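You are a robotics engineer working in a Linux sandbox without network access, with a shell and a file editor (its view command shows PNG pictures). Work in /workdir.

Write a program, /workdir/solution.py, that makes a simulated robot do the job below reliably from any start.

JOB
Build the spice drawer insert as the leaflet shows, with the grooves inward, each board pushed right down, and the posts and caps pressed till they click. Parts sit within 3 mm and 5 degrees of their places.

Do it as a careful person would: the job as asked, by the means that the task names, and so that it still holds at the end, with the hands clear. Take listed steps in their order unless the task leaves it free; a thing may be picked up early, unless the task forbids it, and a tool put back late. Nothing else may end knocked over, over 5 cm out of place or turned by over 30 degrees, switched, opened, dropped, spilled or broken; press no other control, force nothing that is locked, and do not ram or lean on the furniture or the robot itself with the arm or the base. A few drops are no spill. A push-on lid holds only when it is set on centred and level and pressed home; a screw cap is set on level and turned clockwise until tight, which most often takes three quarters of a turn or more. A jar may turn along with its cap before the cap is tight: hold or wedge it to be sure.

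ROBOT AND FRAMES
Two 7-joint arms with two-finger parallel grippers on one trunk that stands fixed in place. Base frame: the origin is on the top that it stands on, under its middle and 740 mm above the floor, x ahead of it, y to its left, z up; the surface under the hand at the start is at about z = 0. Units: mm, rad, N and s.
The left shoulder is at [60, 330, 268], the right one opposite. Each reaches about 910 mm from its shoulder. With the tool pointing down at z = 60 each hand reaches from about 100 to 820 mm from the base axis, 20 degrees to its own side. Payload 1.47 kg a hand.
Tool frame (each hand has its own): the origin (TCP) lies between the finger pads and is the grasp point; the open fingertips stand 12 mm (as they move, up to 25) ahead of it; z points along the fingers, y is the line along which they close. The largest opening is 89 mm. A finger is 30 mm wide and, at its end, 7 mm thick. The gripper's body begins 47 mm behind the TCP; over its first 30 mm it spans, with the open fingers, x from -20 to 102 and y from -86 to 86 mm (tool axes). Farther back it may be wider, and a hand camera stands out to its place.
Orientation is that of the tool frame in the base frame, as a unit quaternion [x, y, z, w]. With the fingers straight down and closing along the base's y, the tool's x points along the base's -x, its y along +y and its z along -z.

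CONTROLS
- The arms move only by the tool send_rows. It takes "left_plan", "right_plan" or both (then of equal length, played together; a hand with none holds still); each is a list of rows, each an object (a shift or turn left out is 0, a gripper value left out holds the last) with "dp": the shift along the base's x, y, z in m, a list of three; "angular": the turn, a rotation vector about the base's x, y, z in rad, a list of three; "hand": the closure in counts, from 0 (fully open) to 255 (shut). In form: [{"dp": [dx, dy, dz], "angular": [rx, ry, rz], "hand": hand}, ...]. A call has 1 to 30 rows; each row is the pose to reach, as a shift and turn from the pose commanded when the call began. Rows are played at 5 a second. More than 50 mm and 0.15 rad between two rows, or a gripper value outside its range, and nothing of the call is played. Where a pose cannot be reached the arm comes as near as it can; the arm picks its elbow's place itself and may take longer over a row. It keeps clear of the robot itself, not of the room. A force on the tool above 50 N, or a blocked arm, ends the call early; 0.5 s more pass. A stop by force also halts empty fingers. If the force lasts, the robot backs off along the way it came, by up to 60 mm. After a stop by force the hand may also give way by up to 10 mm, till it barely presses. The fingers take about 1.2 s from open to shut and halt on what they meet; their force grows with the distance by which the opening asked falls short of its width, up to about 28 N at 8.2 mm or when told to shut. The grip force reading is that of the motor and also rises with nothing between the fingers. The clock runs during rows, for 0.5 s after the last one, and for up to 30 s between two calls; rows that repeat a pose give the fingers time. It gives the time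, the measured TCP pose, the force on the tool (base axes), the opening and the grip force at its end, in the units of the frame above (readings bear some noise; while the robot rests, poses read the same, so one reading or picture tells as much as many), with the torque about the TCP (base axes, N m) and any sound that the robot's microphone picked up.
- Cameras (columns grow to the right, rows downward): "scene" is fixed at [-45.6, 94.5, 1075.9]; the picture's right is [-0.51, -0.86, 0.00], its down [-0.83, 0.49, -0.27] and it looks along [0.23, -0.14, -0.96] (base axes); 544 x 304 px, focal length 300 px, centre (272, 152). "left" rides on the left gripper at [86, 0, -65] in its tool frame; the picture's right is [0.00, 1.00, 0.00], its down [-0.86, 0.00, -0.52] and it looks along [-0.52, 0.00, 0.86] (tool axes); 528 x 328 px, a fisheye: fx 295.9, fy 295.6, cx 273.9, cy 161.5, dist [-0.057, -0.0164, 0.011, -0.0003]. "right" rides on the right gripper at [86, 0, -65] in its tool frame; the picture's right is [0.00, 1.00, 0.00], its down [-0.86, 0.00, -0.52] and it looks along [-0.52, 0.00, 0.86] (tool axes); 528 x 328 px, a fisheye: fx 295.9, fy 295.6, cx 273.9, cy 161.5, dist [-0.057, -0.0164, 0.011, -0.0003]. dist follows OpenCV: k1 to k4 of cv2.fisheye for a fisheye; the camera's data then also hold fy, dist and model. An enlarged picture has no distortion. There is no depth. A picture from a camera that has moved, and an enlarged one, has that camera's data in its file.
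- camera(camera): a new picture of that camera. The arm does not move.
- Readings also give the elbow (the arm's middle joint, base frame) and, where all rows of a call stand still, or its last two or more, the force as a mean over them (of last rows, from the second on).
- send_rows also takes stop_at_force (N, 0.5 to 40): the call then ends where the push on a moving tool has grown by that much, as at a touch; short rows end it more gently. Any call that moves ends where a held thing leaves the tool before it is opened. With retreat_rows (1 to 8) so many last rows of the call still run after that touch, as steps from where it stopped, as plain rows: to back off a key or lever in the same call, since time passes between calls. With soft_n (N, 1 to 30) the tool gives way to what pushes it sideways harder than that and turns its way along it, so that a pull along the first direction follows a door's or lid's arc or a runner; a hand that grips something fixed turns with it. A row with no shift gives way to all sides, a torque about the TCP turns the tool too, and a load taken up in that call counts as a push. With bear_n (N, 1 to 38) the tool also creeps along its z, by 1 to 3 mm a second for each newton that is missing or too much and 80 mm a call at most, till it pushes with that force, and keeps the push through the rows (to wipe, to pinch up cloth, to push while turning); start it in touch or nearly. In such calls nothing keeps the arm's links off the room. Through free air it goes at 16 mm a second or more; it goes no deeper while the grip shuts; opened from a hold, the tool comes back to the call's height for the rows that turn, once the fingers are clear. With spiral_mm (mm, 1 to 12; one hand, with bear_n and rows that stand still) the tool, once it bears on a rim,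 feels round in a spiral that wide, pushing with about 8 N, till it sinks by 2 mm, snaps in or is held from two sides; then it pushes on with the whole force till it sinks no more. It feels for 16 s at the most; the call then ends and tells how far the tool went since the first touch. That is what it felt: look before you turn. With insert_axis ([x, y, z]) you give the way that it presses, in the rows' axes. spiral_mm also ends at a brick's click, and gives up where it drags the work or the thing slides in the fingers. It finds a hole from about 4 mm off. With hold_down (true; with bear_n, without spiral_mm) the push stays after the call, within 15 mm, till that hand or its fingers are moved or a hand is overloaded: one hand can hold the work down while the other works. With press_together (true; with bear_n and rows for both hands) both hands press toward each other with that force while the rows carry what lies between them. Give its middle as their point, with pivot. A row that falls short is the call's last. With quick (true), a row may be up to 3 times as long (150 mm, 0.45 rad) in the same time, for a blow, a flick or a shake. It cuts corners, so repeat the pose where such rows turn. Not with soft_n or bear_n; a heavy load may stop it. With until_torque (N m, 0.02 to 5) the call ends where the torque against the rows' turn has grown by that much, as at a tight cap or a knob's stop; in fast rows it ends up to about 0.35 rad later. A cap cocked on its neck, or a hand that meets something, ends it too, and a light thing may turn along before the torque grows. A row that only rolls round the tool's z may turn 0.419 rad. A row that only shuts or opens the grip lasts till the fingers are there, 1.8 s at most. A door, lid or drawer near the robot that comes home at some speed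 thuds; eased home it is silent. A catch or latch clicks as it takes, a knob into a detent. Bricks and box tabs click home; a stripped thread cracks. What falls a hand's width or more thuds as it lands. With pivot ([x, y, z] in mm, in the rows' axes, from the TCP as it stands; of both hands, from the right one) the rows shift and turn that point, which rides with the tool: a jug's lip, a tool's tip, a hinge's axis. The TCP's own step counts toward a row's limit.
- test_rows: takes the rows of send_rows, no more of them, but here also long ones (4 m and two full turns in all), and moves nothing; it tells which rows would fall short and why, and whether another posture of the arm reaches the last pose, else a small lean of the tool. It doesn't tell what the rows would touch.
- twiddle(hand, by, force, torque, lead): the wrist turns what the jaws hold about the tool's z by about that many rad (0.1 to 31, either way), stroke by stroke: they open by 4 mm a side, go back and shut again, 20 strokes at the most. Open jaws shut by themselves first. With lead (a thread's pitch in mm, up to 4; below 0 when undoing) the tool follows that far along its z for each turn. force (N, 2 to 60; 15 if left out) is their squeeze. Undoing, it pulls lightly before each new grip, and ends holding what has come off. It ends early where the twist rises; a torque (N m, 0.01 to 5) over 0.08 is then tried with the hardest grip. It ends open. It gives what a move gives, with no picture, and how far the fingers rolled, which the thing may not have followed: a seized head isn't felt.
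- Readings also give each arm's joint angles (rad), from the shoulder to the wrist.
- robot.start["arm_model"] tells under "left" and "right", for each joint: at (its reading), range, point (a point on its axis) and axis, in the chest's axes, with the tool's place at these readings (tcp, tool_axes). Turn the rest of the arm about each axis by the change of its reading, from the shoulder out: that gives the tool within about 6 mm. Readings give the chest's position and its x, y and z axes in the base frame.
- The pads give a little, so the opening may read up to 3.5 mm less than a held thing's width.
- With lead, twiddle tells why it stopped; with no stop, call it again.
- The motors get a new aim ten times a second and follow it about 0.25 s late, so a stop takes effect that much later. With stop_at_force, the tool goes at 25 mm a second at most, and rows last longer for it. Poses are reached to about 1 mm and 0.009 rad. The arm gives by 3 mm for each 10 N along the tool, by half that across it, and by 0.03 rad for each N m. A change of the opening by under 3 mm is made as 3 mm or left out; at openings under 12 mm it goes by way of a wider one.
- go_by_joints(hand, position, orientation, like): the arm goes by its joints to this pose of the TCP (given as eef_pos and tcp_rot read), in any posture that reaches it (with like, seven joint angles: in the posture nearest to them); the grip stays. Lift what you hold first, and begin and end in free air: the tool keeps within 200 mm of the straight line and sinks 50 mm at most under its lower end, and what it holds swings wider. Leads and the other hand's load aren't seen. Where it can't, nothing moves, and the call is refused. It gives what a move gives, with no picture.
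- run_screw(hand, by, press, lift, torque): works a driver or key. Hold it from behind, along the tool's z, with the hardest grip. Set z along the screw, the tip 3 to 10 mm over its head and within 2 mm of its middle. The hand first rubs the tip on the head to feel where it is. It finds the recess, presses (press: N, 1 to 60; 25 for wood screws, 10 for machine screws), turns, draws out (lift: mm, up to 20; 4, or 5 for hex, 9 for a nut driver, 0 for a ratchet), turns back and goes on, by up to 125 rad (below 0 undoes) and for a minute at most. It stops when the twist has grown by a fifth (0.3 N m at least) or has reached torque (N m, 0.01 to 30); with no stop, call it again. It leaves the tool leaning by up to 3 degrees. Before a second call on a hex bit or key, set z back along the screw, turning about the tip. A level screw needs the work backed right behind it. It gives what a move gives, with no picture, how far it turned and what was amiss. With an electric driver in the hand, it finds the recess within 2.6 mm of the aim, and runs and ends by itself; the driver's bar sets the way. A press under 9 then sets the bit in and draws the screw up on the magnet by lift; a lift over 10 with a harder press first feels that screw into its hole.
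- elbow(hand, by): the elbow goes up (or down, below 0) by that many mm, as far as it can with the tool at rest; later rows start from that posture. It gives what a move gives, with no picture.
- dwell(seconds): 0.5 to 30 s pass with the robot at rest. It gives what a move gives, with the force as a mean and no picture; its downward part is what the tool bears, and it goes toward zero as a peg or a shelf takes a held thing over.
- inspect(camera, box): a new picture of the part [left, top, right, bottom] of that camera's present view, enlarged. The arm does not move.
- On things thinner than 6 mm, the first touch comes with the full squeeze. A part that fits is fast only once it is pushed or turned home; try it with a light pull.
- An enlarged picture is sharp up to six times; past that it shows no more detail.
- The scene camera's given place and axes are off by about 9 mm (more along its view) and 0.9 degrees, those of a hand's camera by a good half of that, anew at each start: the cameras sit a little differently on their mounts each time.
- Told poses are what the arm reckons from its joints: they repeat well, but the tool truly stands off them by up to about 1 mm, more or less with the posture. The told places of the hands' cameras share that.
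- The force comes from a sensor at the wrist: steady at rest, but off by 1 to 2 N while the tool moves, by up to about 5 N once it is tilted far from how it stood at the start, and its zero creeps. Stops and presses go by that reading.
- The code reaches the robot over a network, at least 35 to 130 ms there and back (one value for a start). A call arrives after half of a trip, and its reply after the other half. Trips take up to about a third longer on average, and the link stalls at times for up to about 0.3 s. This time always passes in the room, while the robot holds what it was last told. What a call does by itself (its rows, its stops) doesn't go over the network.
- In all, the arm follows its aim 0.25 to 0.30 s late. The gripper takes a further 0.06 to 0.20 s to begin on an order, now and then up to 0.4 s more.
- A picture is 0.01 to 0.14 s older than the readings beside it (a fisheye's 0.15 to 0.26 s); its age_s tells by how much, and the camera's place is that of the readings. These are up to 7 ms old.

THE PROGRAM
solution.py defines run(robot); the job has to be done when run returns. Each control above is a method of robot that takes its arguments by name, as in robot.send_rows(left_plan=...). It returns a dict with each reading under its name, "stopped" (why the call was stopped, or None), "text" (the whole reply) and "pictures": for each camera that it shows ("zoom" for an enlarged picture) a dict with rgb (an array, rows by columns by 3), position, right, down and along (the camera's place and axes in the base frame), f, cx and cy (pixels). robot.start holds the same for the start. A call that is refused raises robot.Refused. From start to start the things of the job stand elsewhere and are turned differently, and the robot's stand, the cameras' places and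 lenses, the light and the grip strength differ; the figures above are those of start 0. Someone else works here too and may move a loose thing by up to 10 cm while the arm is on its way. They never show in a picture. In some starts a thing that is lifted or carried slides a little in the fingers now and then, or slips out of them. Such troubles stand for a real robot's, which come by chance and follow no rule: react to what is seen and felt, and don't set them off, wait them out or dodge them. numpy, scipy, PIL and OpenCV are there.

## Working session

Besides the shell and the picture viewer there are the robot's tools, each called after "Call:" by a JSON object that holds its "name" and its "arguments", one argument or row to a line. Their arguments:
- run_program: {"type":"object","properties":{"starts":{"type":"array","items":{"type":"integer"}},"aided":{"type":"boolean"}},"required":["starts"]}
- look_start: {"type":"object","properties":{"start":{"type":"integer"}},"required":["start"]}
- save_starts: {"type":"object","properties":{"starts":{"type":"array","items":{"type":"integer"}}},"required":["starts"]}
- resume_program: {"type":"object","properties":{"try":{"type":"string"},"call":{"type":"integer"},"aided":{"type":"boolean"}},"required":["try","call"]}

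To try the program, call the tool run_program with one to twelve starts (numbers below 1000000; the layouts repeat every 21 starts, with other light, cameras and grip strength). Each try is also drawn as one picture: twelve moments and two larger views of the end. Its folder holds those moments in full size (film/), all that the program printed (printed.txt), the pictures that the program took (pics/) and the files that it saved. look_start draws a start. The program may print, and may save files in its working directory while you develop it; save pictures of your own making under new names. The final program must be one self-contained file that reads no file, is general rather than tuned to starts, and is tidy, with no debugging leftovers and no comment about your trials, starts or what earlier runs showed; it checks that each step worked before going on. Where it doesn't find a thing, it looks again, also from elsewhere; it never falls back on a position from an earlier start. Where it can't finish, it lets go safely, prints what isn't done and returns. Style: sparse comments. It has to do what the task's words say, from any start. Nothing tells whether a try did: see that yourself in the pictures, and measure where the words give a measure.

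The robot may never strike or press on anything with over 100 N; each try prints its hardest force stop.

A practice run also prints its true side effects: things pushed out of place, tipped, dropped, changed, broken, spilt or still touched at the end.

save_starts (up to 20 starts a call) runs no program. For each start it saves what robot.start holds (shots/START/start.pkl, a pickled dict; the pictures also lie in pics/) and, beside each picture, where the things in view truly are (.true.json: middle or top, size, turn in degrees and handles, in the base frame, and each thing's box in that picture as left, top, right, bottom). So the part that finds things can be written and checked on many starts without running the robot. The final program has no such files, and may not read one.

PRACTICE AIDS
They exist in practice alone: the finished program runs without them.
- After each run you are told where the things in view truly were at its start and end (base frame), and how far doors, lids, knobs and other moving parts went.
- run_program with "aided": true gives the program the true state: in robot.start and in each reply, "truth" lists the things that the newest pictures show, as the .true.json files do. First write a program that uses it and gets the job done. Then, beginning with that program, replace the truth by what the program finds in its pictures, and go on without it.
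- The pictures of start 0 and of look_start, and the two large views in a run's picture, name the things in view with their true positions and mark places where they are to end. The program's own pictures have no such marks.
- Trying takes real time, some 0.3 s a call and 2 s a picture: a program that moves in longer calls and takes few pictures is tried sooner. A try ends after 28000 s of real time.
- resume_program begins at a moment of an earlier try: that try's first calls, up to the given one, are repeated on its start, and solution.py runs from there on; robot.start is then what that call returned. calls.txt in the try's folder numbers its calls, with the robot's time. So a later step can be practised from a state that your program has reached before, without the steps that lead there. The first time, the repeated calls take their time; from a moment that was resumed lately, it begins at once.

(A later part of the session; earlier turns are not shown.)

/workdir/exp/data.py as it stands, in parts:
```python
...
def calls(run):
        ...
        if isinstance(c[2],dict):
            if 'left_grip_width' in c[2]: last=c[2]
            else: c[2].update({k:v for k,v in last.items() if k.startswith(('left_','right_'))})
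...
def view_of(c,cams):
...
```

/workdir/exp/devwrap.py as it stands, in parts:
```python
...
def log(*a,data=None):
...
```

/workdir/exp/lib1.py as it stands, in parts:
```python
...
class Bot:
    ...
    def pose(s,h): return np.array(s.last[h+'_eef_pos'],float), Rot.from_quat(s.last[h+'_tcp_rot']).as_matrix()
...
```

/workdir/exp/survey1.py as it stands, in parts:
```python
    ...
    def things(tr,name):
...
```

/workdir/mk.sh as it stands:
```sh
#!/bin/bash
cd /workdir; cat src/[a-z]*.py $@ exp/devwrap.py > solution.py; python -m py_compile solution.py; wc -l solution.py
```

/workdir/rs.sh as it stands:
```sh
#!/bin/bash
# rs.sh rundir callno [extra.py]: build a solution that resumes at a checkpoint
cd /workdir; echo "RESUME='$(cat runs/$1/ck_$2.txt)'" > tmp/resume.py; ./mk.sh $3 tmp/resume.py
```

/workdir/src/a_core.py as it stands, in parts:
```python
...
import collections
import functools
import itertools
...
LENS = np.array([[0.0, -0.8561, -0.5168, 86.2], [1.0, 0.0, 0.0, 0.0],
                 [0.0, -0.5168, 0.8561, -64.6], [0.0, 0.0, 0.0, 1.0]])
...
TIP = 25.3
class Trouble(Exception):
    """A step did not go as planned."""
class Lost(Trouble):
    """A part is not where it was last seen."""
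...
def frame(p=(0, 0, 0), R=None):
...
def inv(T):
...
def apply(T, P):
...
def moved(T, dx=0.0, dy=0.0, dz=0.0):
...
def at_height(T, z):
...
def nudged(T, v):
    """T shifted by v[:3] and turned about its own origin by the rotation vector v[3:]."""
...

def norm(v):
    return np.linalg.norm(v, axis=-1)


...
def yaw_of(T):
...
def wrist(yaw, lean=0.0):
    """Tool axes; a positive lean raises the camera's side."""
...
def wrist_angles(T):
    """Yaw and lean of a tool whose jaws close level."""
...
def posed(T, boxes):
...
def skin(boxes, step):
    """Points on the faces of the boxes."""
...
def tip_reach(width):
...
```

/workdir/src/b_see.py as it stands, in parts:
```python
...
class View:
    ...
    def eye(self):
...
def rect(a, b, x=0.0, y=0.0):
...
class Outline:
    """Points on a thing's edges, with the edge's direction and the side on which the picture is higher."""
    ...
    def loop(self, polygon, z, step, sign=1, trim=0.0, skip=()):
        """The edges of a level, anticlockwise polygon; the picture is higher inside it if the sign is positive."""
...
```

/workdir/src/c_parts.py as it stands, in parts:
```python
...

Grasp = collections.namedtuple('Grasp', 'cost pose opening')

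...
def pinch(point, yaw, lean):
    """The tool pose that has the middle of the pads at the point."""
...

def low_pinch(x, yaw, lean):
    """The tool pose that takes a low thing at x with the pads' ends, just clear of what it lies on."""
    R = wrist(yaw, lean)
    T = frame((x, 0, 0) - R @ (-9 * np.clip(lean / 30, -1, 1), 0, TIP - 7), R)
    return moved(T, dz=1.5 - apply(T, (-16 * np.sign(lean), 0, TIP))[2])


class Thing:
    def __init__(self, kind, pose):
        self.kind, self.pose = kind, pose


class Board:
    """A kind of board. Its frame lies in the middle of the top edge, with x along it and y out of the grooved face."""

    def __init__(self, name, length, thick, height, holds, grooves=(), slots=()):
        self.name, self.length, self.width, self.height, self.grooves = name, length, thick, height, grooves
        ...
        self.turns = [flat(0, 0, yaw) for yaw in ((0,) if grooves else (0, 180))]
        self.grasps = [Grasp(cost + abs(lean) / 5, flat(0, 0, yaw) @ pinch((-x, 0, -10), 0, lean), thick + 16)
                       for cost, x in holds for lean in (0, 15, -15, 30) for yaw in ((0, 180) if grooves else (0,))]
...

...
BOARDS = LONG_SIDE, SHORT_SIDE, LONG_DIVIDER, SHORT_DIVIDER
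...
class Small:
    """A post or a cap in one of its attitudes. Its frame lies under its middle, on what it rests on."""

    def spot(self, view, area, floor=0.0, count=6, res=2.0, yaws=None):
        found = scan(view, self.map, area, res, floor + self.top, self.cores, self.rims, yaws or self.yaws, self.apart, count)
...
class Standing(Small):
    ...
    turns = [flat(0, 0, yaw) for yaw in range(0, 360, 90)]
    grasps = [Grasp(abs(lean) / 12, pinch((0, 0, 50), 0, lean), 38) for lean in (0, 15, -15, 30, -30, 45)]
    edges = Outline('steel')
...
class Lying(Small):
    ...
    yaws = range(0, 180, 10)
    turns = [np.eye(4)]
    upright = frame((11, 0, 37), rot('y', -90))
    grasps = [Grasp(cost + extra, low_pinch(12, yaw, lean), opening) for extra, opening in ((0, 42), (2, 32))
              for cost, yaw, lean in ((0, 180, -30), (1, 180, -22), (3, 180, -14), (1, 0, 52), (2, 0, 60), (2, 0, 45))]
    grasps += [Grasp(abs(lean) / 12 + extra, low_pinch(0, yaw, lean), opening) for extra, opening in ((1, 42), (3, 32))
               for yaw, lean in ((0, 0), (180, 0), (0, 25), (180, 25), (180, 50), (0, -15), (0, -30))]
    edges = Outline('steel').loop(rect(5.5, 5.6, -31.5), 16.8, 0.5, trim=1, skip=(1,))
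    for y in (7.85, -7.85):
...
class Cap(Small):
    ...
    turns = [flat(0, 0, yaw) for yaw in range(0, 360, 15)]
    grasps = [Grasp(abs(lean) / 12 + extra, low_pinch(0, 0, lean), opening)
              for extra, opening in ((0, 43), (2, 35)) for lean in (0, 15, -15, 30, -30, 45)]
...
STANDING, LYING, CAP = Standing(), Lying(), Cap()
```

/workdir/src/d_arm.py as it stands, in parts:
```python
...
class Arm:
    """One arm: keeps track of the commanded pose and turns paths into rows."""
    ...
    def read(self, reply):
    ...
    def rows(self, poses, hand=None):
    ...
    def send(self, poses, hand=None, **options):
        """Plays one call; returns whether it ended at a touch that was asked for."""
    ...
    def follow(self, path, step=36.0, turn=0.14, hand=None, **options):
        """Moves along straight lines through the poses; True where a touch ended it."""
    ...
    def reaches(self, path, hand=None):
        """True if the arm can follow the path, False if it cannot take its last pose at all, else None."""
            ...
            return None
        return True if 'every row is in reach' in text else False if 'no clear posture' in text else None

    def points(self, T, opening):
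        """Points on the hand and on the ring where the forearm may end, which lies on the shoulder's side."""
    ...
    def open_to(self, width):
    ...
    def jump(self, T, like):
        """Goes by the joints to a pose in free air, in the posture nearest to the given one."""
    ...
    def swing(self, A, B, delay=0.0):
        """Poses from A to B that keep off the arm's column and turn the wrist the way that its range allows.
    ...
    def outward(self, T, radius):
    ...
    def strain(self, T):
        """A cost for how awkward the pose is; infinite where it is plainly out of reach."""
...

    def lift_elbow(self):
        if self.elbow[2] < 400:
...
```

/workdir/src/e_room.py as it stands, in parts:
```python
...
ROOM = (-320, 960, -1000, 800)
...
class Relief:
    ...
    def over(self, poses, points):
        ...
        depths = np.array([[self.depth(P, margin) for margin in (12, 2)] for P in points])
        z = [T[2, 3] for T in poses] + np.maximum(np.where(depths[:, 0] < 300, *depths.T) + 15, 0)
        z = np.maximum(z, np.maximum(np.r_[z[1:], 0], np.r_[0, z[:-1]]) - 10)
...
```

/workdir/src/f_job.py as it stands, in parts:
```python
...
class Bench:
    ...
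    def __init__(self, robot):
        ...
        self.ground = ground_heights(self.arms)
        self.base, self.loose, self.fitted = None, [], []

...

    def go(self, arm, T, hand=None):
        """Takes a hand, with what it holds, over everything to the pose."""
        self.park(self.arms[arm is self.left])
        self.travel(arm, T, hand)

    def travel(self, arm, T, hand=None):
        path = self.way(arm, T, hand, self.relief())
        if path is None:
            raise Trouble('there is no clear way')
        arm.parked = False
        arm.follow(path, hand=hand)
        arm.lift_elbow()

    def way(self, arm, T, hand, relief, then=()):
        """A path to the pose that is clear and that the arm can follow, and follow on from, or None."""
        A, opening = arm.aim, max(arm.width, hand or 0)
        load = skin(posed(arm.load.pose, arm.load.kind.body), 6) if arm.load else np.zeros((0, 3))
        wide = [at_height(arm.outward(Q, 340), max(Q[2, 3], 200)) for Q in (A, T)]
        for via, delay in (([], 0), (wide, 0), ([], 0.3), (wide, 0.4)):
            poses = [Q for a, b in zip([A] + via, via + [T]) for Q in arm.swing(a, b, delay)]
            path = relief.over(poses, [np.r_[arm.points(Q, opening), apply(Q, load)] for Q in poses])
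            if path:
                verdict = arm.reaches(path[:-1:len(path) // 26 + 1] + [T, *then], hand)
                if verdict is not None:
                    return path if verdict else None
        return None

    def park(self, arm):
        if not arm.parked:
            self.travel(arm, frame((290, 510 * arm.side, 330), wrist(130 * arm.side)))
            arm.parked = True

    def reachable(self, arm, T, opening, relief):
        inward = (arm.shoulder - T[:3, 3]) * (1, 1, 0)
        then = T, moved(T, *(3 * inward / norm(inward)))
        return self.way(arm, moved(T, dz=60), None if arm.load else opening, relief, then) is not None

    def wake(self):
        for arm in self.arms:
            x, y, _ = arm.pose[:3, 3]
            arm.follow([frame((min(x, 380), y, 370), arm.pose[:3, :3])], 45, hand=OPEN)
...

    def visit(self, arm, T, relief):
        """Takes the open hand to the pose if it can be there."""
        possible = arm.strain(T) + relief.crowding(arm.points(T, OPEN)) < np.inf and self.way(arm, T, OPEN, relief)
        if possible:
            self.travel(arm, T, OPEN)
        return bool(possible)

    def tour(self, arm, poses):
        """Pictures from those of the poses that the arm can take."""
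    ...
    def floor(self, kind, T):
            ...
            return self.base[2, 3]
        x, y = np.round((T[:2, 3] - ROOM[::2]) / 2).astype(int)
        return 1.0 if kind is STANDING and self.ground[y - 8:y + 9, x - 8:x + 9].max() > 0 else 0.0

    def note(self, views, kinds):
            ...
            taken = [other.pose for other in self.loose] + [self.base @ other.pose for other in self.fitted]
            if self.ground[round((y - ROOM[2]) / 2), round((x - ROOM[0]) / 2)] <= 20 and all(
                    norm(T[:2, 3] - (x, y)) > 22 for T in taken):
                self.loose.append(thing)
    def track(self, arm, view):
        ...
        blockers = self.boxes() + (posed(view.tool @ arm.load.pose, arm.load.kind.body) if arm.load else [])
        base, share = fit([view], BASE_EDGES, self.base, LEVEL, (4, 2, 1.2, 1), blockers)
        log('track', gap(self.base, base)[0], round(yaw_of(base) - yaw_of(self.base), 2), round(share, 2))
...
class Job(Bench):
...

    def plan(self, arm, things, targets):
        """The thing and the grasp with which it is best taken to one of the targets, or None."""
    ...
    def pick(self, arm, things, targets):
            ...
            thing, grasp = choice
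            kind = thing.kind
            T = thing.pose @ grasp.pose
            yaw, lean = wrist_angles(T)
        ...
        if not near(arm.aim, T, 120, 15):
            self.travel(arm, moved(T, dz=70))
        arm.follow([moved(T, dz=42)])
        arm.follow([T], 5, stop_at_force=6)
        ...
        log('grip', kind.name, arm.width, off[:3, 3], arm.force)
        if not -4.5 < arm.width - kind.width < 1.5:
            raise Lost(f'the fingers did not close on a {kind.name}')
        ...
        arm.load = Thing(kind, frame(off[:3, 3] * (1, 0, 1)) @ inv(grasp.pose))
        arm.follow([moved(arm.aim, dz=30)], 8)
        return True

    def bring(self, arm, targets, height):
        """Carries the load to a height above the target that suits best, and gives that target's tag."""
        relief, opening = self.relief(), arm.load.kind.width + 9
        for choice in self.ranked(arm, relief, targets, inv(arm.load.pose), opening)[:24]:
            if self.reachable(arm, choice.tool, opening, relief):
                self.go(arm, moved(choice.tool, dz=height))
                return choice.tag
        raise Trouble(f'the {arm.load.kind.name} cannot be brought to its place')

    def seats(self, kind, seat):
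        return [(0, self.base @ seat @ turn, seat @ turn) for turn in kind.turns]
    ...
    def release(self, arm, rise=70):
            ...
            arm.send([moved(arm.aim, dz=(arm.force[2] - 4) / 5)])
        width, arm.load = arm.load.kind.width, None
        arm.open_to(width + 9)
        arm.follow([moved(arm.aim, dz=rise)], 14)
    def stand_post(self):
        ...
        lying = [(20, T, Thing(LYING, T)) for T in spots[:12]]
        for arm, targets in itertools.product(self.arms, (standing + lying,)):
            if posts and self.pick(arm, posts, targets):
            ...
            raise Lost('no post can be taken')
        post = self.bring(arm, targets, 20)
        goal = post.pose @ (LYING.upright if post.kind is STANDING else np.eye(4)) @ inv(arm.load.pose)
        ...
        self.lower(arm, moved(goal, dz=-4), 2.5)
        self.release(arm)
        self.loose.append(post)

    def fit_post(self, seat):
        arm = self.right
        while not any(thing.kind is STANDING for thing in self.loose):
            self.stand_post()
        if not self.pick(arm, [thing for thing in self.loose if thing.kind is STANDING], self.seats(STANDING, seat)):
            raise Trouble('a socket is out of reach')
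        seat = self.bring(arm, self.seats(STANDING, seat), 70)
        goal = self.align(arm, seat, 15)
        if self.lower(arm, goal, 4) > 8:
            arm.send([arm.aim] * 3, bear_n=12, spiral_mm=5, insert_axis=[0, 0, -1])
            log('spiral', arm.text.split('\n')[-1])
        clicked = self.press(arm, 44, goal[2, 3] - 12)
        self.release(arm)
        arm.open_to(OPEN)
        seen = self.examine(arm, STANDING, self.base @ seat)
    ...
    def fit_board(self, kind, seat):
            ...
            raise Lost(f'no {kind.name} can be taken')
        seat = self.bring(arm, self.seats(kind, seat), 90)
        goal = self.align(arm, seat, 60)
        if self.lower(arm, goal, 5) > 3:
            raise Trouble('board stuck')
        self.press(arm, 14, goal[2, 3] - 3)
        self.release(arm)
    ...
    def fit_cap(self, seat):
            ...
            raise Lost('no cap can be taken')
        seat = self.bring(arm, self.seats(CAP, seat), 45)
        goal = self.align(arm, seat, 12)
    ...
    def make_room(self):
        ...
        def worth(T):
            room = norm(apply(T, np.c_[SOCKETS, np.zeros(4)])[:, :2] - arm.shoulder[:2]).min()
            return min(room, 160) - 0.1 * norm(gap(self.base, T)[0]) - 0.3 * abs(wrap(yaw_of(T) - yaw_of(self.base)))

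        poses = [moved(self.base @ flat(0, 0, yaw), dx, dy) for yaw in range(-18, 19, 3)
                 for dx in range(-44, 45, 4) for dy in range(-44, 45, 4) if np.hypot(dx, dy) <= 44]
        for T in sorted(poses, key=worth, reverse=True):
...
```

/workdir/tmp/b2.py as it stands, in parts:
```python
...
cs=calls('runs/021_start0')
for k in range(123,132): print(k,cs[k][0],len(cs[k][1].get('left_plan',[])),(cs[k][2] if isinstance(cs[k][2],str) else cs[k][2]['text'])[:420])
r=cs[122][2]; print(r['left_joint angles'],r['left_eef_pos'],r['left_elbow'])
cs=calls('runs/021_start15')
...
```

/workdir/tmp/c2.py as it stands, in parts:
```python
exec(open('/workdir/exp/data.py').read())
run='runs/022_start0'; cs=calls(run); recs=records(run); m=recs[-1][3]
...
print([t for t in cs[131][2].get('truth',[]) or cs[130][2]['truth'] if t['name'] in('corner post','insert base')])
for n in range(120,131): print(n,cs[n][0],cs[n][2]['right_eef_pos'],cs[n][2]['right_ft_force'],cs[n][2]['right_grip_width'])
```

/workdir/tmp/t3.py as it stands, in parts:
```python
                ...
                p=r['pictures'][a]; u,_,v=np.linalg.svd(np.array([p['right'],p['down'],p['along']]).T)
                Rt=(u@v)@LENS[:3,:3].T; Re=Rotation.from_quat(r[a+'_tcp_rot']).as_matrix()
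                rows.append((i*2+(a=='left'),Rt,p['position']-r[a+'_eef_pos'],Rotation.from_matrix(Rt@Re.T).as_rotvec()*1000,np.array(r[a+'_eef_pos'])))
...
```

```bash
cd /workdir && python - <<'E'
import re
def sub(f,a,b):
    s=open(f).read(); assert s.count(a)==1,(f,a,s.count(a)); open(f,'w').write(s.replace(a,b))
def block(f,a,b,new):
    s=open(f).read(); i=s.index(a); j=s.index(b,i); open(f,'w').write(s[:i]+new+s[j:])
F='src/f_job.py'
block(F,"    def go(self, arm, T, hand=None):","    def visit(self",'''    def go(self, arm, T, hand=None):
        """Takes a hand, with what it holds, over everything to the pose."""
        self.park(self.arms[arm is self.left])
        if not self.travel(arm, T, hand):
            self.home(arm)
            if not self.travel(arm, T, hand):
                raise Trouble('there is no clear way')

    def travel(self, arm, T, hand=None, relief=None):
        path = self.way(arm, T, max(arm.width, hand or 0), arm.load, relief or self.relief())
        if path:
            arm.parked = False
            arm.follow(path, hand=hand)
            arm.lift_elbow()
        return bool(path)

    def way(self, arm, T, opening, load, relief, lead=(), then=()):
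        """A clear path to the pose that the arm can follow, between a lead and a sequel if they are given, or None."""
        A = lead[-1] if lead else arm.aim
        load = skin(posed(load.pose, load.kind.body), 6) if load else np.zeros((0, 3))
        wide = [at_height(arm.outward(Q, 340), max(Q[2, 3], 200)) for Q in (A, T)]
        for via, delay in (([], 0), (wide, 0), ([], 0.3), (wide, 0.4)):
            poses = [Q for a, b in zip([A] + via, via + [T]) for Q in arm.swing(a, b, delay)]
            path = relief.over(poses, [np.r_[arm.points(Q, opening), apply(Q, load)] for Q in poses])
            if path:
                verdict = arm.reaches([*lead, *thinned(path, 30 - len(lead) - len(then)), *then], opening)
                if verdict is not None:
                    return path if verdict else None
        return None

    def approach(self, arm, T, opening, load, relief, lead=()):
        """A few poses that lead over to the pose, down to it and up again, or None if the arm has no leeway there."""
        inward = (arm.shoulder - T[:3, 3]) * (1, 1, 0)
        then = [moved(T, *(4 * inward / norm(inward)), -2), moved(T, dz=60)]
        path = self.way(arm, then[-1], opening, load, relief, lead, then)
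        return path and thinned(path, 10) + then

    def home(self, arm):
        """Takes the arm to its usual posture, high above the table."""
        T = frame((330, 330 * arm.side, 360), wrist(90 * arm.side))
        if not self.travel(arm, T):
            with contextlib.suppress(Trouble):
                arm.follow([at_height(arm.aim, 360)])
        arm.parked = False
        arm.jump(T, POSTURE)

    def park(self, arm):
        if not arm.parked:
            T = frame((290, 510 * arm.side, 330), wrist(130 * arm.side))
            if not self.travel(arm, T) or arm.wound():
                self.home(arm)
                self.travel(arm, T)
            arm.parked = True

    def wake(self):
        for arm in self.arms:
            x, y, _ = arm.pose[:3, 3]
            arm.follow([frame((min(x, 380), y, 370), arm.pose[:3, :3])], 45, hand=OPEN)
        for arm in self.arms:
            arm.jump(frame((330, 330 * arm.side, 350), wrist(90 * arm.side)), POSTURE)

''')
block(F,"    def visit(self","    def tour(self",'''    def visit(self, arm, T, relief):
        """Takes the open hand to the pose if it can be there."""
        return arm.strain(T) + relief.crowding(arm.points(T, OPEN)) < np.inf and self.travel(arm, T, OPEN, relief)

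''')
block(F,"    def plan(self, arm","            kind = thing.kind\n",'''    def plan(self, things, targets):
        """The arm, the thing and the grasp with which it is best taken to one of the targets, or None."""
        relief, kind, options, leads = self.relief(), things[0].kind, [], {}
        sources = [(thing.doubt, thing.pose @ turn, thing) for thing in things for turn in kind.turns]
        for arm, grasp in itertools.product(self.arms, kind.grasps):
            picks = self.ranked(arm, relief, sources, grasp.pose, grasp.opening)
            cost = grasp.cost + kind.hands[arm.name] + 3 * self.failed.count((arm, id(grasp)))
            options.append((cost, arm, grasp, picks, picks and self.ranked(arm, relief, targets, grasp.pose, kind.width + 9)))
        for _ in range(80):
            options = [option for option in options if option[3] and option[4]]
            if not options:
                break
            _c, arm, grasp, picks, places = min(options, key=lambda o: o[0] + o[3][0].cost + o[4][0].cost)
            self.park(self.arms[arm is self.left])
            if arm.wound():
                self.home(arm)
            key = picks[0].tool.tobytes() + arm.aim.tobytes()
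            if key not in leads:
                leads[key] = self.approach(arm, picks[0].tool, grasp.opening, None, relief)
            if not leads[key]:
                del picks[0]
            elif not self.approach(arm, places[0].tool, kind.width + 9, Thing(kind, inv(grasp.pose)), relief, leads[key]):
                del places[0]
            else:
                thing = picks[0].tag
                thing.pose = picks[0].part
                log('plan', arm.name, kind.name, _, np.round([_c, picks[0].cost, places[0].cost], 1), np.round(picks[0].tool[:2, 3]), np.round(wrist_angles(picks[0].tool)), np.round(wrist_angles(places[0].tool)))
                return arm, thing, grasp
        return None

    def pick(self, things, targets):
        """Lifts one of the things so that it can be brought to one of the targets; gives the arm, or None."""
        for _ in range(4):
            choice = self.plan(things, targets) if things else None
            if choice is None:
                return None
            arm, thing, grasp = choice
''')
sub(F,"""            self.travel(arm, moved(T, dz=70))
        arm.follow([moved(T, dz=42)])""","""            self.go(arm, moved(T, dz=70))
        arm.follow([moved(T, dz=42)])""")
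sub(F,"""        arm.follow([moved(arm.aim, dz=30)], 8)
        return True
""","""        arm.follow([moved(arm.aim, dz=30)], 8)
        return arm
""")
block(F,"        relief, opening = self.relief(), arm.load.kind.width + 9","        raise Trouble(f'the {arm.load.kind.name} cannot be","""        relief, opening = self.relief(), arm.load.kind.width + 9
        for _ in range(2):
            for choice in self.ranked(arm, relief, targets, inv(arm.load.pose), opening)[:16]:
                if self.approach(arm, choice.tool, opening, arm.load, relief):
                    self.go(arm, moved(choice.tool, dz=height))
                    return choice.tag
            self.home(arm)
""")
block(F,"        for arm, targets in itertools.product(self.arms, (standing","        post = self.bring(","""        targets = standing + lying
        arm = self.pick(posts, targets)
        if arm is None:
            raise Lost('no post can be taken')
""")
block(F,"    def fit_post(self, seat):","        self.release(arm)\n        arm.open_to(OPEN)\n        seen = self.examine(arm, STANDING","""    def fit_post(self, seat):
        while not any(thing.kind is STANDING for thing in self.loose):
            self.stand_post()
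        arm = self.pick([thing for thing in self.loose if thing.kind is STANDING], self.seats(STANDING, seat))
        if arm is None:
            raise Trouble('a socket is out of reach')
        seat = self.bring(arm, self.seats(STANDING, seat), 70)
        goal = self.align(arm, seat, 15)
        if self.lower(arm, goal, 9) > 7:
            arm.send([arm.aim] * 3, bear_n=12, spiral_mm=5, insert_axis=[0, 0, -1])
            log('spiral', [l for l in arm.text.split('\\n') if 'first touch' in l], arm.pose[2, 3] - goal[2, 3])
        clicked = self.press(arm, 44, goal[2, 3] - 12)
""")
block(F,"        arm = self.right\n        boards =","        seat = self.bring(arm, self.seats(kind","""        arm = self.pick([thing for thing in self.loose if thing.kind is kind], self.seats(kind, seat))
        if arm is None:
            raise Lost(f'no {kind.name} can be taken')
""")
block(F,"        arm = self.right\n        caps =","        seat = self.bring(arm, self.seats(CAP","""        arm = self.pick([thing for thing in self.loose if thing.kind is CAP], self.seats(CAP, seat))
        if arm is None:
            raise Lost('no cap can be taken')
""")
sub(F,"""        if self.lower(arm, goal, 5) > 3:
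            raise Trouble('board stuck')
""","""        if self.lower(arm, goal, 8) > 40:
            arm.send([arm.aim] * 3, bear_n=10, spiral_mm=4, insert_axis=[0, 0, -1])
            log('spiral', [l for l in arm.text.split('\\n') if 'first touch' in l], arm.pose[2, 3] - goal[2, 3], arm.force, arm.torque)
            goal = at_height(arm.aim, goal[2, 3])
            if self.lower(arm, goal, 8) > 5:
                raise Trouble('board stuck')
""")
sub(F,"self.base, self.loose, self.fitted = None, [], []","self.base, self.loose, self.fitted, self.failed = None, [], [], []")
sub(F,"(4, 2, 1.2, 1), blockers)","(6, 3, 1.5, 1), blockers)")
sub(F,"min(room, 160)","min(room, 150)")
sub(F,"for dx in range(-44, 45, 4) for dy in range(-44, 45, 4) if np.hypot(dx, dy) <= 44]","for dx in range(-36, 37, 4) for dy in range(-36, 37, 4) if np.hypot(dx, dy) <= 36]")
sub('src/a_core.py',"import functools","import contextlib\nimport functools")
sub('src/a_core.py',"def norm(v):",'''def thinned(path, n):
    return [path[k] for k in np.unique(np.linspace(0, len(path) - 1, n).round().astype(int))]


def norm(v):''')
sub('src/d_arm.py',"    def lift_elbow(self):",'''    def wound(self):
        return bool((np.abs(self.joints[:5:2]) > (2.4, 1.75, 1.75)).any())

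    def lift_elbow(self):''')
sub('src/c_parts.py',"self.kind, self.pose = kind, pose","self.kind, self.pose, self.doubt = kind, pose, 0")
sub('src/c_parts.py','''out of the grooved face."""
''','''out of the grooved face."""
    hands = dict(left=4, right=0)
''')
sub('src/c_parts.py','''on what it rests on."""
''','''on what it rests on."""
    hands = dict(left=3, right=0)
''')
sub('src/c_parts.py',"    turns = [np.eye(4)]\n","    turns, hands = [np.eye(4)], dict(left=0.5, right=0)\n")
sub('src/e_room.py',"""        z = [T[2, 3] for T in poses] + np""","""        depths[:2] *= depths[:2] < (np.inf, 300)
        z = [T[2, 3] for T in poses] + np""")
E
./mk.sh
```

```text
1424 solution.py
```

Call:
{"name": "run_program", "arguments": {
  "starts": [0,9],
  "aided": true
}}

```text
start 0: the program crashed; ended at 103 s after 82 calls; force stops 0; side effects: none; picture: runs/024_start0/film.png
truly, at the start (base frame, mm): insert base middle [328.0, -197.0, 6.0], turned -93.0 degrees; long side middle [310.0, 55.0, 28.0], turned 0.0 degrees; short side middle [275.0, -380.0, 28.0], turned 0.0 degrees; long divider middle [310.0, 125.0, 25.0], turned 0.0 degrees; long side middle [310.0, 20.0, 28.0], turned 0.0 degrees; short side middle [275.0, -415.0, 28.0], turned -180.0 degrees; long divider middle [310.0, 90.0, 25.0], turned 0.0 degrees; short divider middle [275.0, -450.0, 25.0], turned 0.0 degrees; short divider middle [275.0, -485.0, 25.0], turned 0.0 degrees; short divider middle [275.0, -520.0, 25.0], turned 0.0 degrees; corner post middle [59.0, 183.0, 11.0], turned 180.0 degrees; post cap middle [190.0, -614.0, 8.0], turned 159.0 degrees; corner post middle [190.0, 273.0, 11.0], turned -7.0 degrees; post cap middle [262.0, -566.0, 8.0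], turned -88.0 degrees; corner post middle [320.0, 190.0, 39.0], turned -90.0 degrees; post cap middle [316.0, -585.0, 8.0], turned -41.0 degrees
truly, at the end (base frame, mm): insert base middle [328.0, -197.0, 6.0], turned -93.0 degrees; long side middle [310.0, 55.0, 28.0], turned 0.0 degrees; short side middle [275.0, -380.0, 28.0], turned 0.0 degrees; long divider middle [310.0, 125.0, 25.0], turned 0.0 degrees; long side middle [310.0, 20.0, 28.0], turned 0.0 degrees; short side middle [275.0, -415.0, 28.0], turned -180.0 degrees; long divider middle [310.0, 90.0, 25.0], turned 0.0 degrees; short divider middle [275.0, -450.0, 25.0], turned 0.0 degrees; short divider middle [275.0, -485.0, 25.0], turned 0.0 degrees; short divider middle [275.0, -520.0, 25.0], turned 0.0 degrees; corner post middle [59.0, 183.0, 11.0], turned 180.0 degrees; post cap middle [190.0, -614.0, 8.0], turned 159.0 degrees; corner post middle [190.0, 273.0, 11.0], turned -7.0 degrees; post cap middle [262.0, -566.0, 8.0], turned -88.0 degrees; corner post middle [320.0, 190.0, 39.0], turned -90.0 degrees; post cap middle [316.0, -585.0, 8.0], turned -41.0 degrees
Traceback (most recent call last):
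  File "solution.py", line 1397, in run
    try: _run(REC)
         ~~~~^^^^^
  File "solution.py", line 1353, in run
    job.build()
    ~~~~~~~~~^^
  File "solution.py", line 1345, in build
    self.step(kind, seat)
    ~~~~~~~~~^^^^^^^^^^^^
  File "solution.py", line 1410, in _ck
    return _step(self,*a)
  File "solution.py", line 1336, in step
    self.fit_post(seat)
    ~~~~~~~~~~~~~^^^^^^
  File "solution.py", line 1245, in fit_post
    arm = self.pick([thing for thing in self.loose if thing.kind is STANDING], self.seats(STANDING, seat))
  File "solution.py", line 1130, in pick
    choice = self.plan(things, targets) if things else None
             ~~~~~~~~~^^^^^^^^^^^^^^^^^
  File "solution.py", line 1115, in plan
    leads[key] = self.approach(arm, picks[0].tool, grasp.opening, None, relief)
                 ~~~~~~~~~~~~~^^^^^^^^^^^^^^^^^^^^^^^^^^^^^^^^^^^^^^^^^^^^^^^^^
  File "solution.py", line 959, in approach
    then = [moved(T, *(4 * inward / norm(inward)), -2), moved(T, dz=60)]
            ~~~~~^^^^^^^^^^^^^^^^^^^^^^^^^^^^^^^^^^^^^
TypeError: moved() takes from 1 to 4 positional arguments but 5 were given

start 9: the program crashed; ended at 118 s after 84 calls; force stops 0; side effects: none; picture: runs/024_start9/film.png
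truly, at the start (base frame, mm): insert base middle [316.0, -186.0, 6.0], turned 105.0 degrees; long side middle [310.0, 55.0, 28.0], turned 0.0 degrees; short side middle [275.0, -380.0, 28.0], turned 0.0 degrees; long divider middle [310.0, 125.0, 25.0], turned 0.0 degrees; long side middle [310.0, 20.0, 28.0], turned 0.0 degrees; short side middle [275.0, -415.0, 28.0], turned -180.0 degrees; long divider middle [310.0, 90.0, 25.0], turned 0.0 degrees; short divider middle [275.0, -450.0, 25.0], turned 0.0 degrees; short divider middle [275.0, -485.0, 25.0], turned 0.0 degrees; short divider middle [275.0, -520.0, 25.0], turned 0.0 degrees; corner post middle [71.0, 114.0, 11.0], turned -120.0 degrees; post cap middle [290.0, -656.0, 8.0], turned -126.0 degrees; corner post middle [140.0, 248.0, 11.0], turned 32.0 degrees; post cap middle [125.0, -465.0, 8.0], turned -124.0 degrees; corner post middle [268.0, 271.0, 11.0], turned 175.0 degrees; post cap middle [401.0, -490.0, 8.0], turned -79.0 degrees
truly, at the end (base frame, mm): insert base middle [316.0, -186.0, 6.0], turned 105.0 degrees; long side middle [310.0, 55.0, 28.0], turned 0.0 degrees; short side middle [275.0, -380.0, 28.0], turned 0.0 degrees; long divider middle [310.0, 125.0, 25.0], turned 0.0 degrees; long side middle [310.0, 20.0, 28.0], turned 0.0 degrees; short side middle [275.0, -415.0, 28.0], turned -180.0 degrees; long divider middle [310.0, 90.0, 25.0], turned 0.0 degrees; short divider middle [275.0, -450.0, 25.0], turned 0.0 degrees; short divider middle [275.0, -485.0, 25.0], turned 0.0 degrees; short divider middle [275.0, -520.0, 25.0], turned 0.0 degrees; corner post middle [71.0, 114.0, 11.0], turned -120.0 degrees; post cap middle [290.0, -656.0, 8.0], turned -126.0 degrees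; corner post middle [140.0, 248.0, 11.0], turned 32.0 degrees; post cap middle [125.0, -465.0, 8.0], turned -124.0 degrees; corner post middle [268.0, 271.0, 11.0], turned 175.0 degrees; post cap middle [401.0, -490.0, 8.0], turned -79.0 degrees
Traceback (most recent call last):
  File "solution.py", line 1397, in run
    try: _run(REC)
         ~~~~^^^^^
  File "solution.py", line 1353, in run
    job.build()
    ~~~~~~~~~^^
  File "solution.py", line 1345, in build
    self.step(kind, seat)
    ~~~~~~~~~^^^^^^^^^^^^
  File "solution.py", line 1410, in _ck
    return _step(self,*a)
  File "solution.py", line 1336, in step
    self.fit_post(seat)
    ~~~~~~~~~~~~~^^^^^^
  File "solution.py", line 1244, in fit_post
    self.stand_post()
    ~~~~~~~~~~~~~~~^^
  File "solution.py", line 1232, in stand_post
    arm = self.pick(posts, targets)
  File "solution.py", line 1130, in pick
    choice = self.plan(things, targets) if things else None
             ~~~~~~~~~^^^^^^^^^^^^^^^^^
  File "solution.py", line 1115, in plan
    leads[key] = self.approach(arm, picks[0].tool, grasp.opening, None, relief)
                 ~~~~~~~~~~~~~^^^^^^^^^^^^^^^^^^^^^^^^^^^^^^^^^^^^^^^^^^^^^^^^^
  File "solution.py", line 959, in approach
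    then = [moved(T, *(4 * inward / norm(inward)), -2), moved(T, dz=60)]
            ~~~~~^^^^^^^^^^^^^^^^^^^^^^^^^^^^^^^^^^^^^
TypeError: moved() takes from 1 to 4 positional arguments but 5 were given
```

```bash
cd /workdir && sed -i 's/then = \[moved(T, \*(4 \* inward \/ norm(inward)), -2), moved/then = [moved(T, *(4 * inward \/ norm(inward) - (0, 0, 2))), moved/' src/f_job.py && cat > exp/smoke.py <<'E'
# runs the job from a checkpoint on a stub robot, to catch plain errors
exec(open('/workdir/exp/data.py').read())
import base64,zlib
run,n=sys.argv[1],sys.argv[2]
cs=calls(run); s=pickle.loads(zlib.decompress(base64.b64decode(open(f'{run}/ck_{n}.txt').read())))
KS=[STANDING,LYING,CAP,*BOARDS]
last=[c for c in cs if c[0]=='camera'][-1]
def log(*a,data=None):
    if a[0] in('plan','TROUBLE','slide'): print(*a)
class Fake:
    Refused=KeyError
    def __init__(s): s.start=cs[0][2]; s.r=dict(cs[int(n)][2]); s.r['text']='snap'; s.r['stopped']=None; s.calls=0
    def put(s,h,T): s.r[h+'_eef_pos']=T[:3,3]; s.r[h+'_tcp_rot']=Rotation.from_matrix(T[:3,:3]).as_quat(); s.r[h+'_joint angles']=[0]*7; s.r[h+'_elbow']=[0,0,500]; s.calls+=1; return dict(s.r)
    def send_rows(s,**k):
        h='left' if 'left_plan' in k else 'right'; rows=k[h+'_plan']; assert len(rows)<=30
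        P=np.array([[0]*6]+[r['dp']+r['angular'] for r in rows]); assert norm(np.diff(P[:,:3],axis=0)).max()<0.05,P
        if 'hand' in rows[-1]: s.r[h+'_grip_width']=max(88.7-0.3495*rows[-1]['hand'],WIDTH[0] if rows[-1]['hand']>250 else 0)
        a=job.arms[h=='right']
        return s.put(h,nudged(a.aim,np.r_[1000*P[-1,:3],P[-1,3:]]))
    def test_rows(s,**k): assert len(list(k.values())[0])<=30; s.calls+=1; return dict(text='every row is in reach')
    def go_by_joints(s,hand,position,orientation,like): return s.put(hand,frame(position,Rotation.from_quat(orientation).as_matrix()))
    def dwell(s,**k): return dict(s.r)
    def elbow(s,**k): return dict(s.r)
WIDTH=[22]
def look(arm):
    v=view_of(last,{last[1]['camera']:arm.camera}); v.told=arm.pose@LENS; v.tool=arm.pose; return v
Arm.look=look
Arm.zoom=lambda arm,view,*a,**k: view
def examine(self,arm,kind,T,*a,**k): WIDTH[0]=kind.width; return T
Bench.examine=examine; Bench.track=lambda *a,**k: True
_fit=fit
def fit(views,outline,T,*a,**k): return T,1.0
robot=Fake(); job=Job(robot)
job.base,job.ground=s['base'],s['ground']
job.loose=[Thing(KS[k],T) for k,T in s['loose']]; job.fitted=[Thing(KS[k],T) for k,T in s['fitted']]
for a,d in zip(job.arms,s['arms']): a.camera.__dict__.update(d.pop('camera')); a.__dict__.update(d); a.offset=np.zeros(6)
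Job.prepare=lambda self: None
t=time.time(); job.build(); print('ok',len(job.fitted),robot.calls,'calls',round(time.time()-t),'s')
E
ls runs/024*/ck*; python exp/smoke.py runs/024_start9 83
```

```text
runs/024_start0/ck_82.txt
runs/024_start9/ck_82.txtTraceback (most recent call last):
  File "/workdir/exp/smoke.py", line 5, in <module>
    cs=calls(run); s=pickle.loads(zlib.decompress(base64.b64decode(open(f'{run}/ck_{n}.txt').read())))
                                                                   ~~~~^^^^^^^^^^^^^^^^^^^^^
FileNotFoundError: [Errno 2] No such file or directory: 'runs/024_start9/ck_83.txt'
```

```bash
cd /workdir && python exp/smoke.py runs/024_start9 82; ./rs.sh 024_start9 82
```

```text
plan left post 0 [0.5 0.5 0. ] [283. 273.] [-170.  -30.] [105.  60.]
plan right post 0 [0.  0.5 0.1] [ 328. -237.] [-165.   -0.] [-75.  -0.]
plan left post 0 [0.5 1.1 0. ] [508. 194.] [-100.  -30.] [105.  60.]
plan right post 0 [0.  0.5 2.3] [ 328. -237.] [-165.   -0.] [105.  -0.]
plan right post 1 [3.  0.5 0.8] [ 76. 126.] [-110.  -14.] [-75.  76.]
plan right post 0 [0.  0.5 0.4] [ 315. -188.] [-165.   -0.] [105.  -0.]
1425 solution.pyTraceback (most recent call last):
  File "/workdir/exp/smoke.py", line 38, in <module>
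    t=time.time(); job.build(); print('ok',len(job.fitted),robot.calls,'calls',round(time.time()-t),'s')
                   ~~~~~~~~~^^
  File "/workdir/src/f_job.py", line 448, in build
    self.step(kind, seat)
    ~~~~~~~~~^^^^^^^^^^^^
  File "/workdir/src/f_job.py", line 439, in step
    self.fit_post(seat)
    ~~~~~~~~~~~~~^^^^^^
  File "/workdir/src/f_job.py", line 347, in fit_post
    self.stand_post()
    ~~~~~~~~~~~~~~~^^
  File "/workdir/src/f_job.py", line 337, in stand_post
    raise Lost('no post can be taken')
Lost: no post can be taken
```

```bash
cd /workdir && cat > tmp/c3.py <<'E'
src=open('/workdir/exp/smoke.py').read().split("Job.prepare=")[0]
exec(src)
relief=job.relief()
for t in job.loose:
    if t.kind is not LYING: continue
    print(t.pose[:3,3],yaw_of(t.pose))
    for arm in job.arms:
        print(arm.name,[(int(wrist_angles(t.pose@g.pose)[0]),int(round(wrist_angles(g.pose)[1])),g.opening,round(arm.strain(t.pose@g.pose),1),relief.crowding(arm.points(t.pose@g.pose,g.opening))) for g in LYING.grasps if arm.strain(t.pose@g.pose)+relief.crowding(arm.points(t.pose@g.pose,g.opening))<np.inf and g.opening==32])
cv2.imwrite('tmp/s.png',np.clip(relief.maps[2].T[::-1,::-1]*2,0,255).astype(np.uint8))
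E
python tmp/c3.py runs/024_start9 82
```

```text
[505.8  181.33   0.  ] 80.0
left [(-100, -30, 32, np.float64(0.6), 3), (-100, -22, 32, np.float64(0.6), 3), (-100, -14, 32, np.float64(0.6), 3), (80, 52, 32, np.float64(0.4), 3), (80, 60, 32, np.float64(0.4), 3), (80, 45, 32, np.float64(0.4), 3), (80, 0, 32, np.float64(0.4), 3), (-100, 0, 32, np.float64(0.7), 3), (80, 25, 32, np.float64(0.4), 3), (-100, 25, 32, np.float64(0.7), 3), (80, -15, 32, np.float64(0.4), 3)]
right [(80, 0, 32, np.float64(4.6), 3), (-100, 0, 32, np.float64(2.4), 3), (-100, 25, 32, np.float64(0.0), 3), (80, -15, 32, np.float64(2.4), 3)]
[140.   246.22   0.  ] -130.0
left []
right []
[ 72.   114.22   0.  ] 70.0
left [(-110, -14, 32, np.float64(5.3), 3), (-110, 0, 32, np.float64(3.7), 3)]
right [(-110, -14, 32, np.float64(0.0), 3), (70, 25, 32, np.float64(2.9), 3)]
[270.   270.22   0.  ] 9.999999999999998
left [(-170, -30, 32, np.float64(0.0), 3), (-170, -22, 32, np.float64(0.0), 3), (-170, -14, 32, np.float64(0.0), 3), (9, 52, 32, np.float64(2.6), 3), (9, 60, 32, np.float64(2.6), 3), (9, 45, 32, np.float64(2.6), 3), (9, 0, 32, np.float64(3.6), 3), (-170, 0, 32, np.float64(1.1), 3), (9, 25, 32, np.float64(2.5), 3), (9, -15, 32, np.float64(4.9), 3)]
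right [(-170, -30, 32, np.float64(3.9), 3), (-170, -22, 32, np.float64(3.1), 3), (-170, -14, 32, np.float64(2.3), 3), (9, 0, 32, np.float64(1.8), 3), (-170, 0, 32, np.float64(0.8), 3), (9, 25, 32, np.float64(4.1), 3), (9, -15, 32, np.float64(1.2), 3)]
[28.   32.22  0.  ] -30.000000000000004
left []
right []
```

View /workdir/runs/024_start9/film.png

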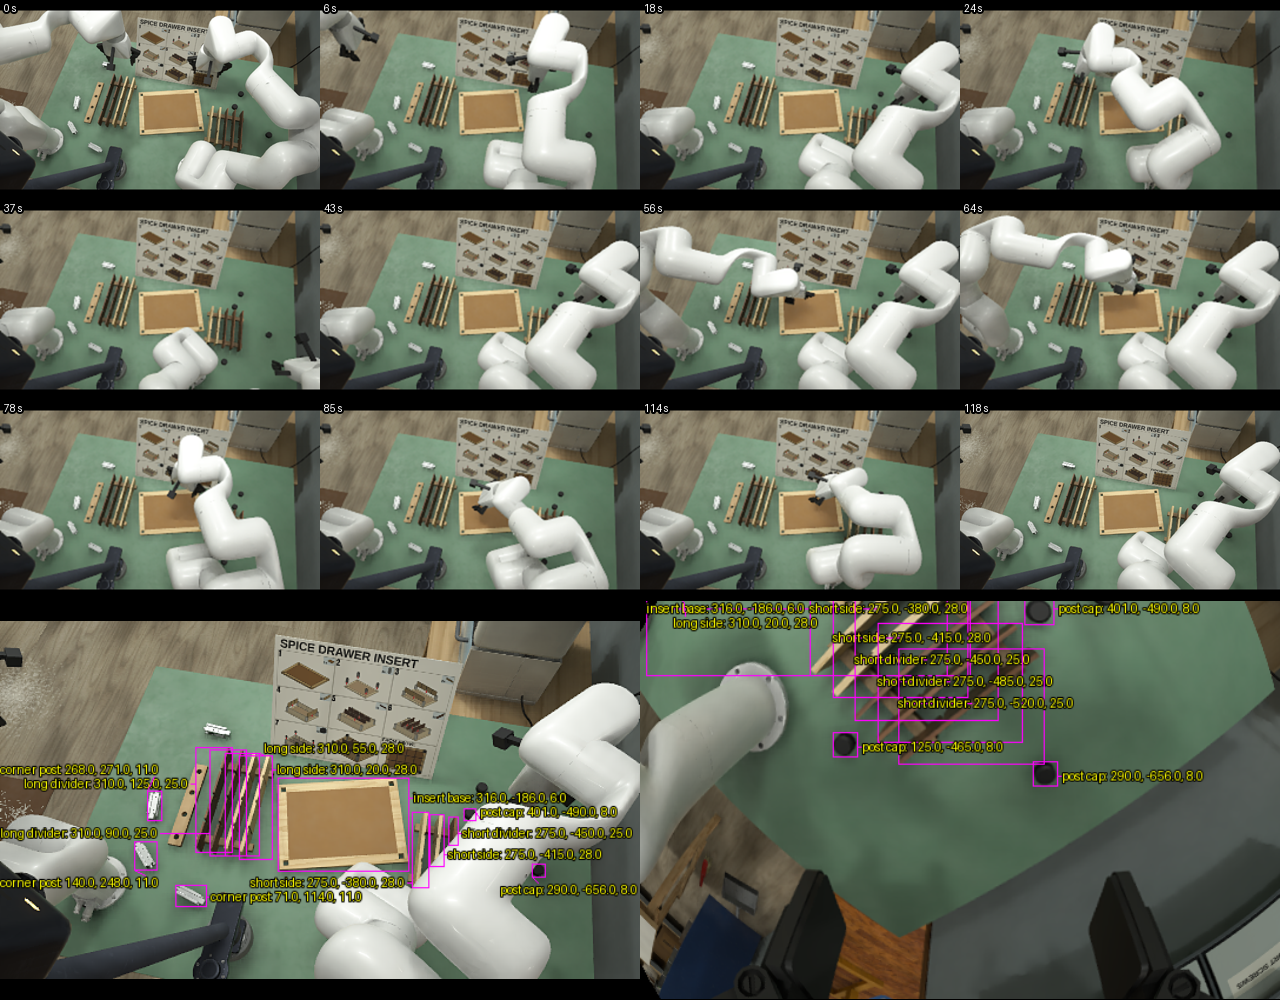

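```bash
cd /workdir && cat tmp/b1.py; python - <<'E'
import re
def sub(f,a,b,n=1):
    s=open(f).read(); assert s.count(a)==n,(f,a,s.count(a)); open(f,'w').write(s.replace(a,b))
C='src/c_parts.py'; F='src/f_job.py'
sub(C,"'cost pose opening')","'cost pose width opening')")
sub(C,"pinch((-x, 0, -10), 0, lean), thick + 16)","pinch((-x, 0, -10), 0, lean), thick, thick + 16)")
sub(C,"pinch((0, 0, 50), 0, lean), 38)","pinch((0, 0, 50), 0, lean), 22, 38)")
sub(C,"low_pinch(12, yaw, lean), opening)","low_pinch(12, yaw, lean), 22, opening)")
sub(C,"low_pinch(0, yaw, lean), opening) for extra, opening in ((1, 42), (3, 32))","low_pinch(0, yaw, lean), 22, opening) for extra, opening in ((1, 42), (3, 32))")
sub(C,"low_pinch(0, 0, lean), opening)","low_pinch(0, 0, lean), 27, opening)")
sub(C,"""    edges = Outline('steel').loop(rect(5.5""","""    grasps += [Grasp(6 + abs(lean) / 12, low_pinch(0, yaw, lean, tip_reach(75)), 75, 87)
               for yaw in (90, -90) for lean in (0, 15, -15, 30, -30, 45)]
    edges = Outline('steel').loop(rect(5.5""")
sub(C,"def low_pinch(x, yaw, lean):","def low_pinch(x, yaw, lean, tip=TIP):")
sub(C,"0, TIP - 7), R)","0, tip - 7), R)")
sub(C,"np.sign(lean), 0, TIP))[2])","np.sign(lean), 0, tip))[2])")
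sub(F,"grasp.pose, kind.width + 9)))","grasp.pose, grasp.width + 9)))")
sub(F,"places[0].tool, kind.width + 9,","places[0].tool, grasp.width + 9,")
sub(F,"arm.width - kind.width < 1.5","arm.width - grasp.width < 1.5")
sub(F,"self.relief(), arm.load.kind.width + 9","self.relief(), arm.width + 9")
sub(F,"""        width, arm.load = arm.load.kind.width, None
        arm.open_to(width + 9)""","""        arm.load = None
        arm.open_to(arm.width + 9.5)""")
sub(F,"""            if self.ground[round((y - ROOM[2]) / 2), round((x - ROOM[0]) / 2)] <= 20 and all(
                    norm(T[:2, 3] - (x, y)) > 22 for T in taken):""","""            if self.ground_at(thing.pose, 8) <= 20 and all(norm(T[:2, 3] - (x, y)) > 22 for T in taken):""")
sub(F,"""        x, y = np.round((T[:2, 3] - ROOM[::2]) / 2).astype(int)
        return 1.0 if kind is STANDING and self.ground[y - 8:y + 9, x - 8:x + 9].max() > 0 else 0.0
""","""        return 1.0 if kind is STANDING and self.ground_at(T, 16) > 0 else 0.0

    def ground_at(self, T, reach):
        (x, y), n = np.round((T[:2, 3] - ROOM[::2]) / 2).astype(int), reach // 2
        return self.ground[y - n:y + n + 1, x - n:x + n + 1].max()
""")
E
cat > tmp/c4.py <<'E'
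exec(open('/workdir/exp/data.py').read())
mounts=pickle.load(open('tmp/mounts.pkl','rb')); print(type(mounts),list(mounts.items())[:1] if isinstance(mounts,dict) else mounts[0])
E
python tmp/c4.py
```

```text
exec(open('/workdir/exp/data.py').read())
M=pickle.load(open('tmp/mounts.pkl','rb'))
class A: 
    def __init__(s,y): s.shoulder=np.array([60,y,268.])
ims=[]
for i in range(20):
    V=survey(i); V['Rcal0'].camera.mount,B=M[i,'right']; V['Lcal0'].camera.mount,T=M[i,'left']
    vs=[V[t] for t in 'Rcal0 Rlong Rshort Rcap0 Rcap1 Lpost0 Lpost1'.split()]
    t0=time.time(); Lf=spot_leaflet(vs,B); t1=time.time(); H=ground_heights(vs,B,[A(330),A(-330)]); t2=time.time()
    things=[]
    for tag in ('Rlong','Rshort'):
        v=V[tag]; e=v.eye; things+=spot_boards(v,(e[0]-250,e[0]+250,e[1]-180,e[1]+140))
    t3=time.time(); R=Relief(H,posed(B,BASE_BODY)+[b for t in things for b in posed(t.pose,t.kind.body)]); t4=time.time()
    print(i,Lf[:2,3],round(yaw_of(Lf),1),len(things),''.join(t.kind.name[0]+t.kind.name.split()[1][0]+' ' for t in things),np.round([t1-t0,t2-t1,t3-t2,t4-t3],2))
    im=cv2.applyColorMap(np.clip(np.sqrt(R.maps[2])*15,0,255).astype(np.uint8),cv2.COLORMAP_TURBO)
    ims.append(cv2.resize(im.transpose(1,0,2)[520:90:-1,740:80:-1],None,fx=.5,fy=.5,interpolation=cv2.INTER_AREA))
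sheet(ims,4,'tmp/s.png',1,list(range(20)))
<class 'dict'> [((0, 'right'), (array([ 8.07, -4.5 , -0.42,  6.95,  2.06, -5.6 ]), array([[   0.05,   -1.  ,    0.  ,  327.48],
       [   1.  ,    0.05,    0.  , -197.33],
       [   0.  ,    0.  ,    1.  ,   10.91],
       [   0.  ,    0.  ,    0.  ,    1.  ]])))]
```

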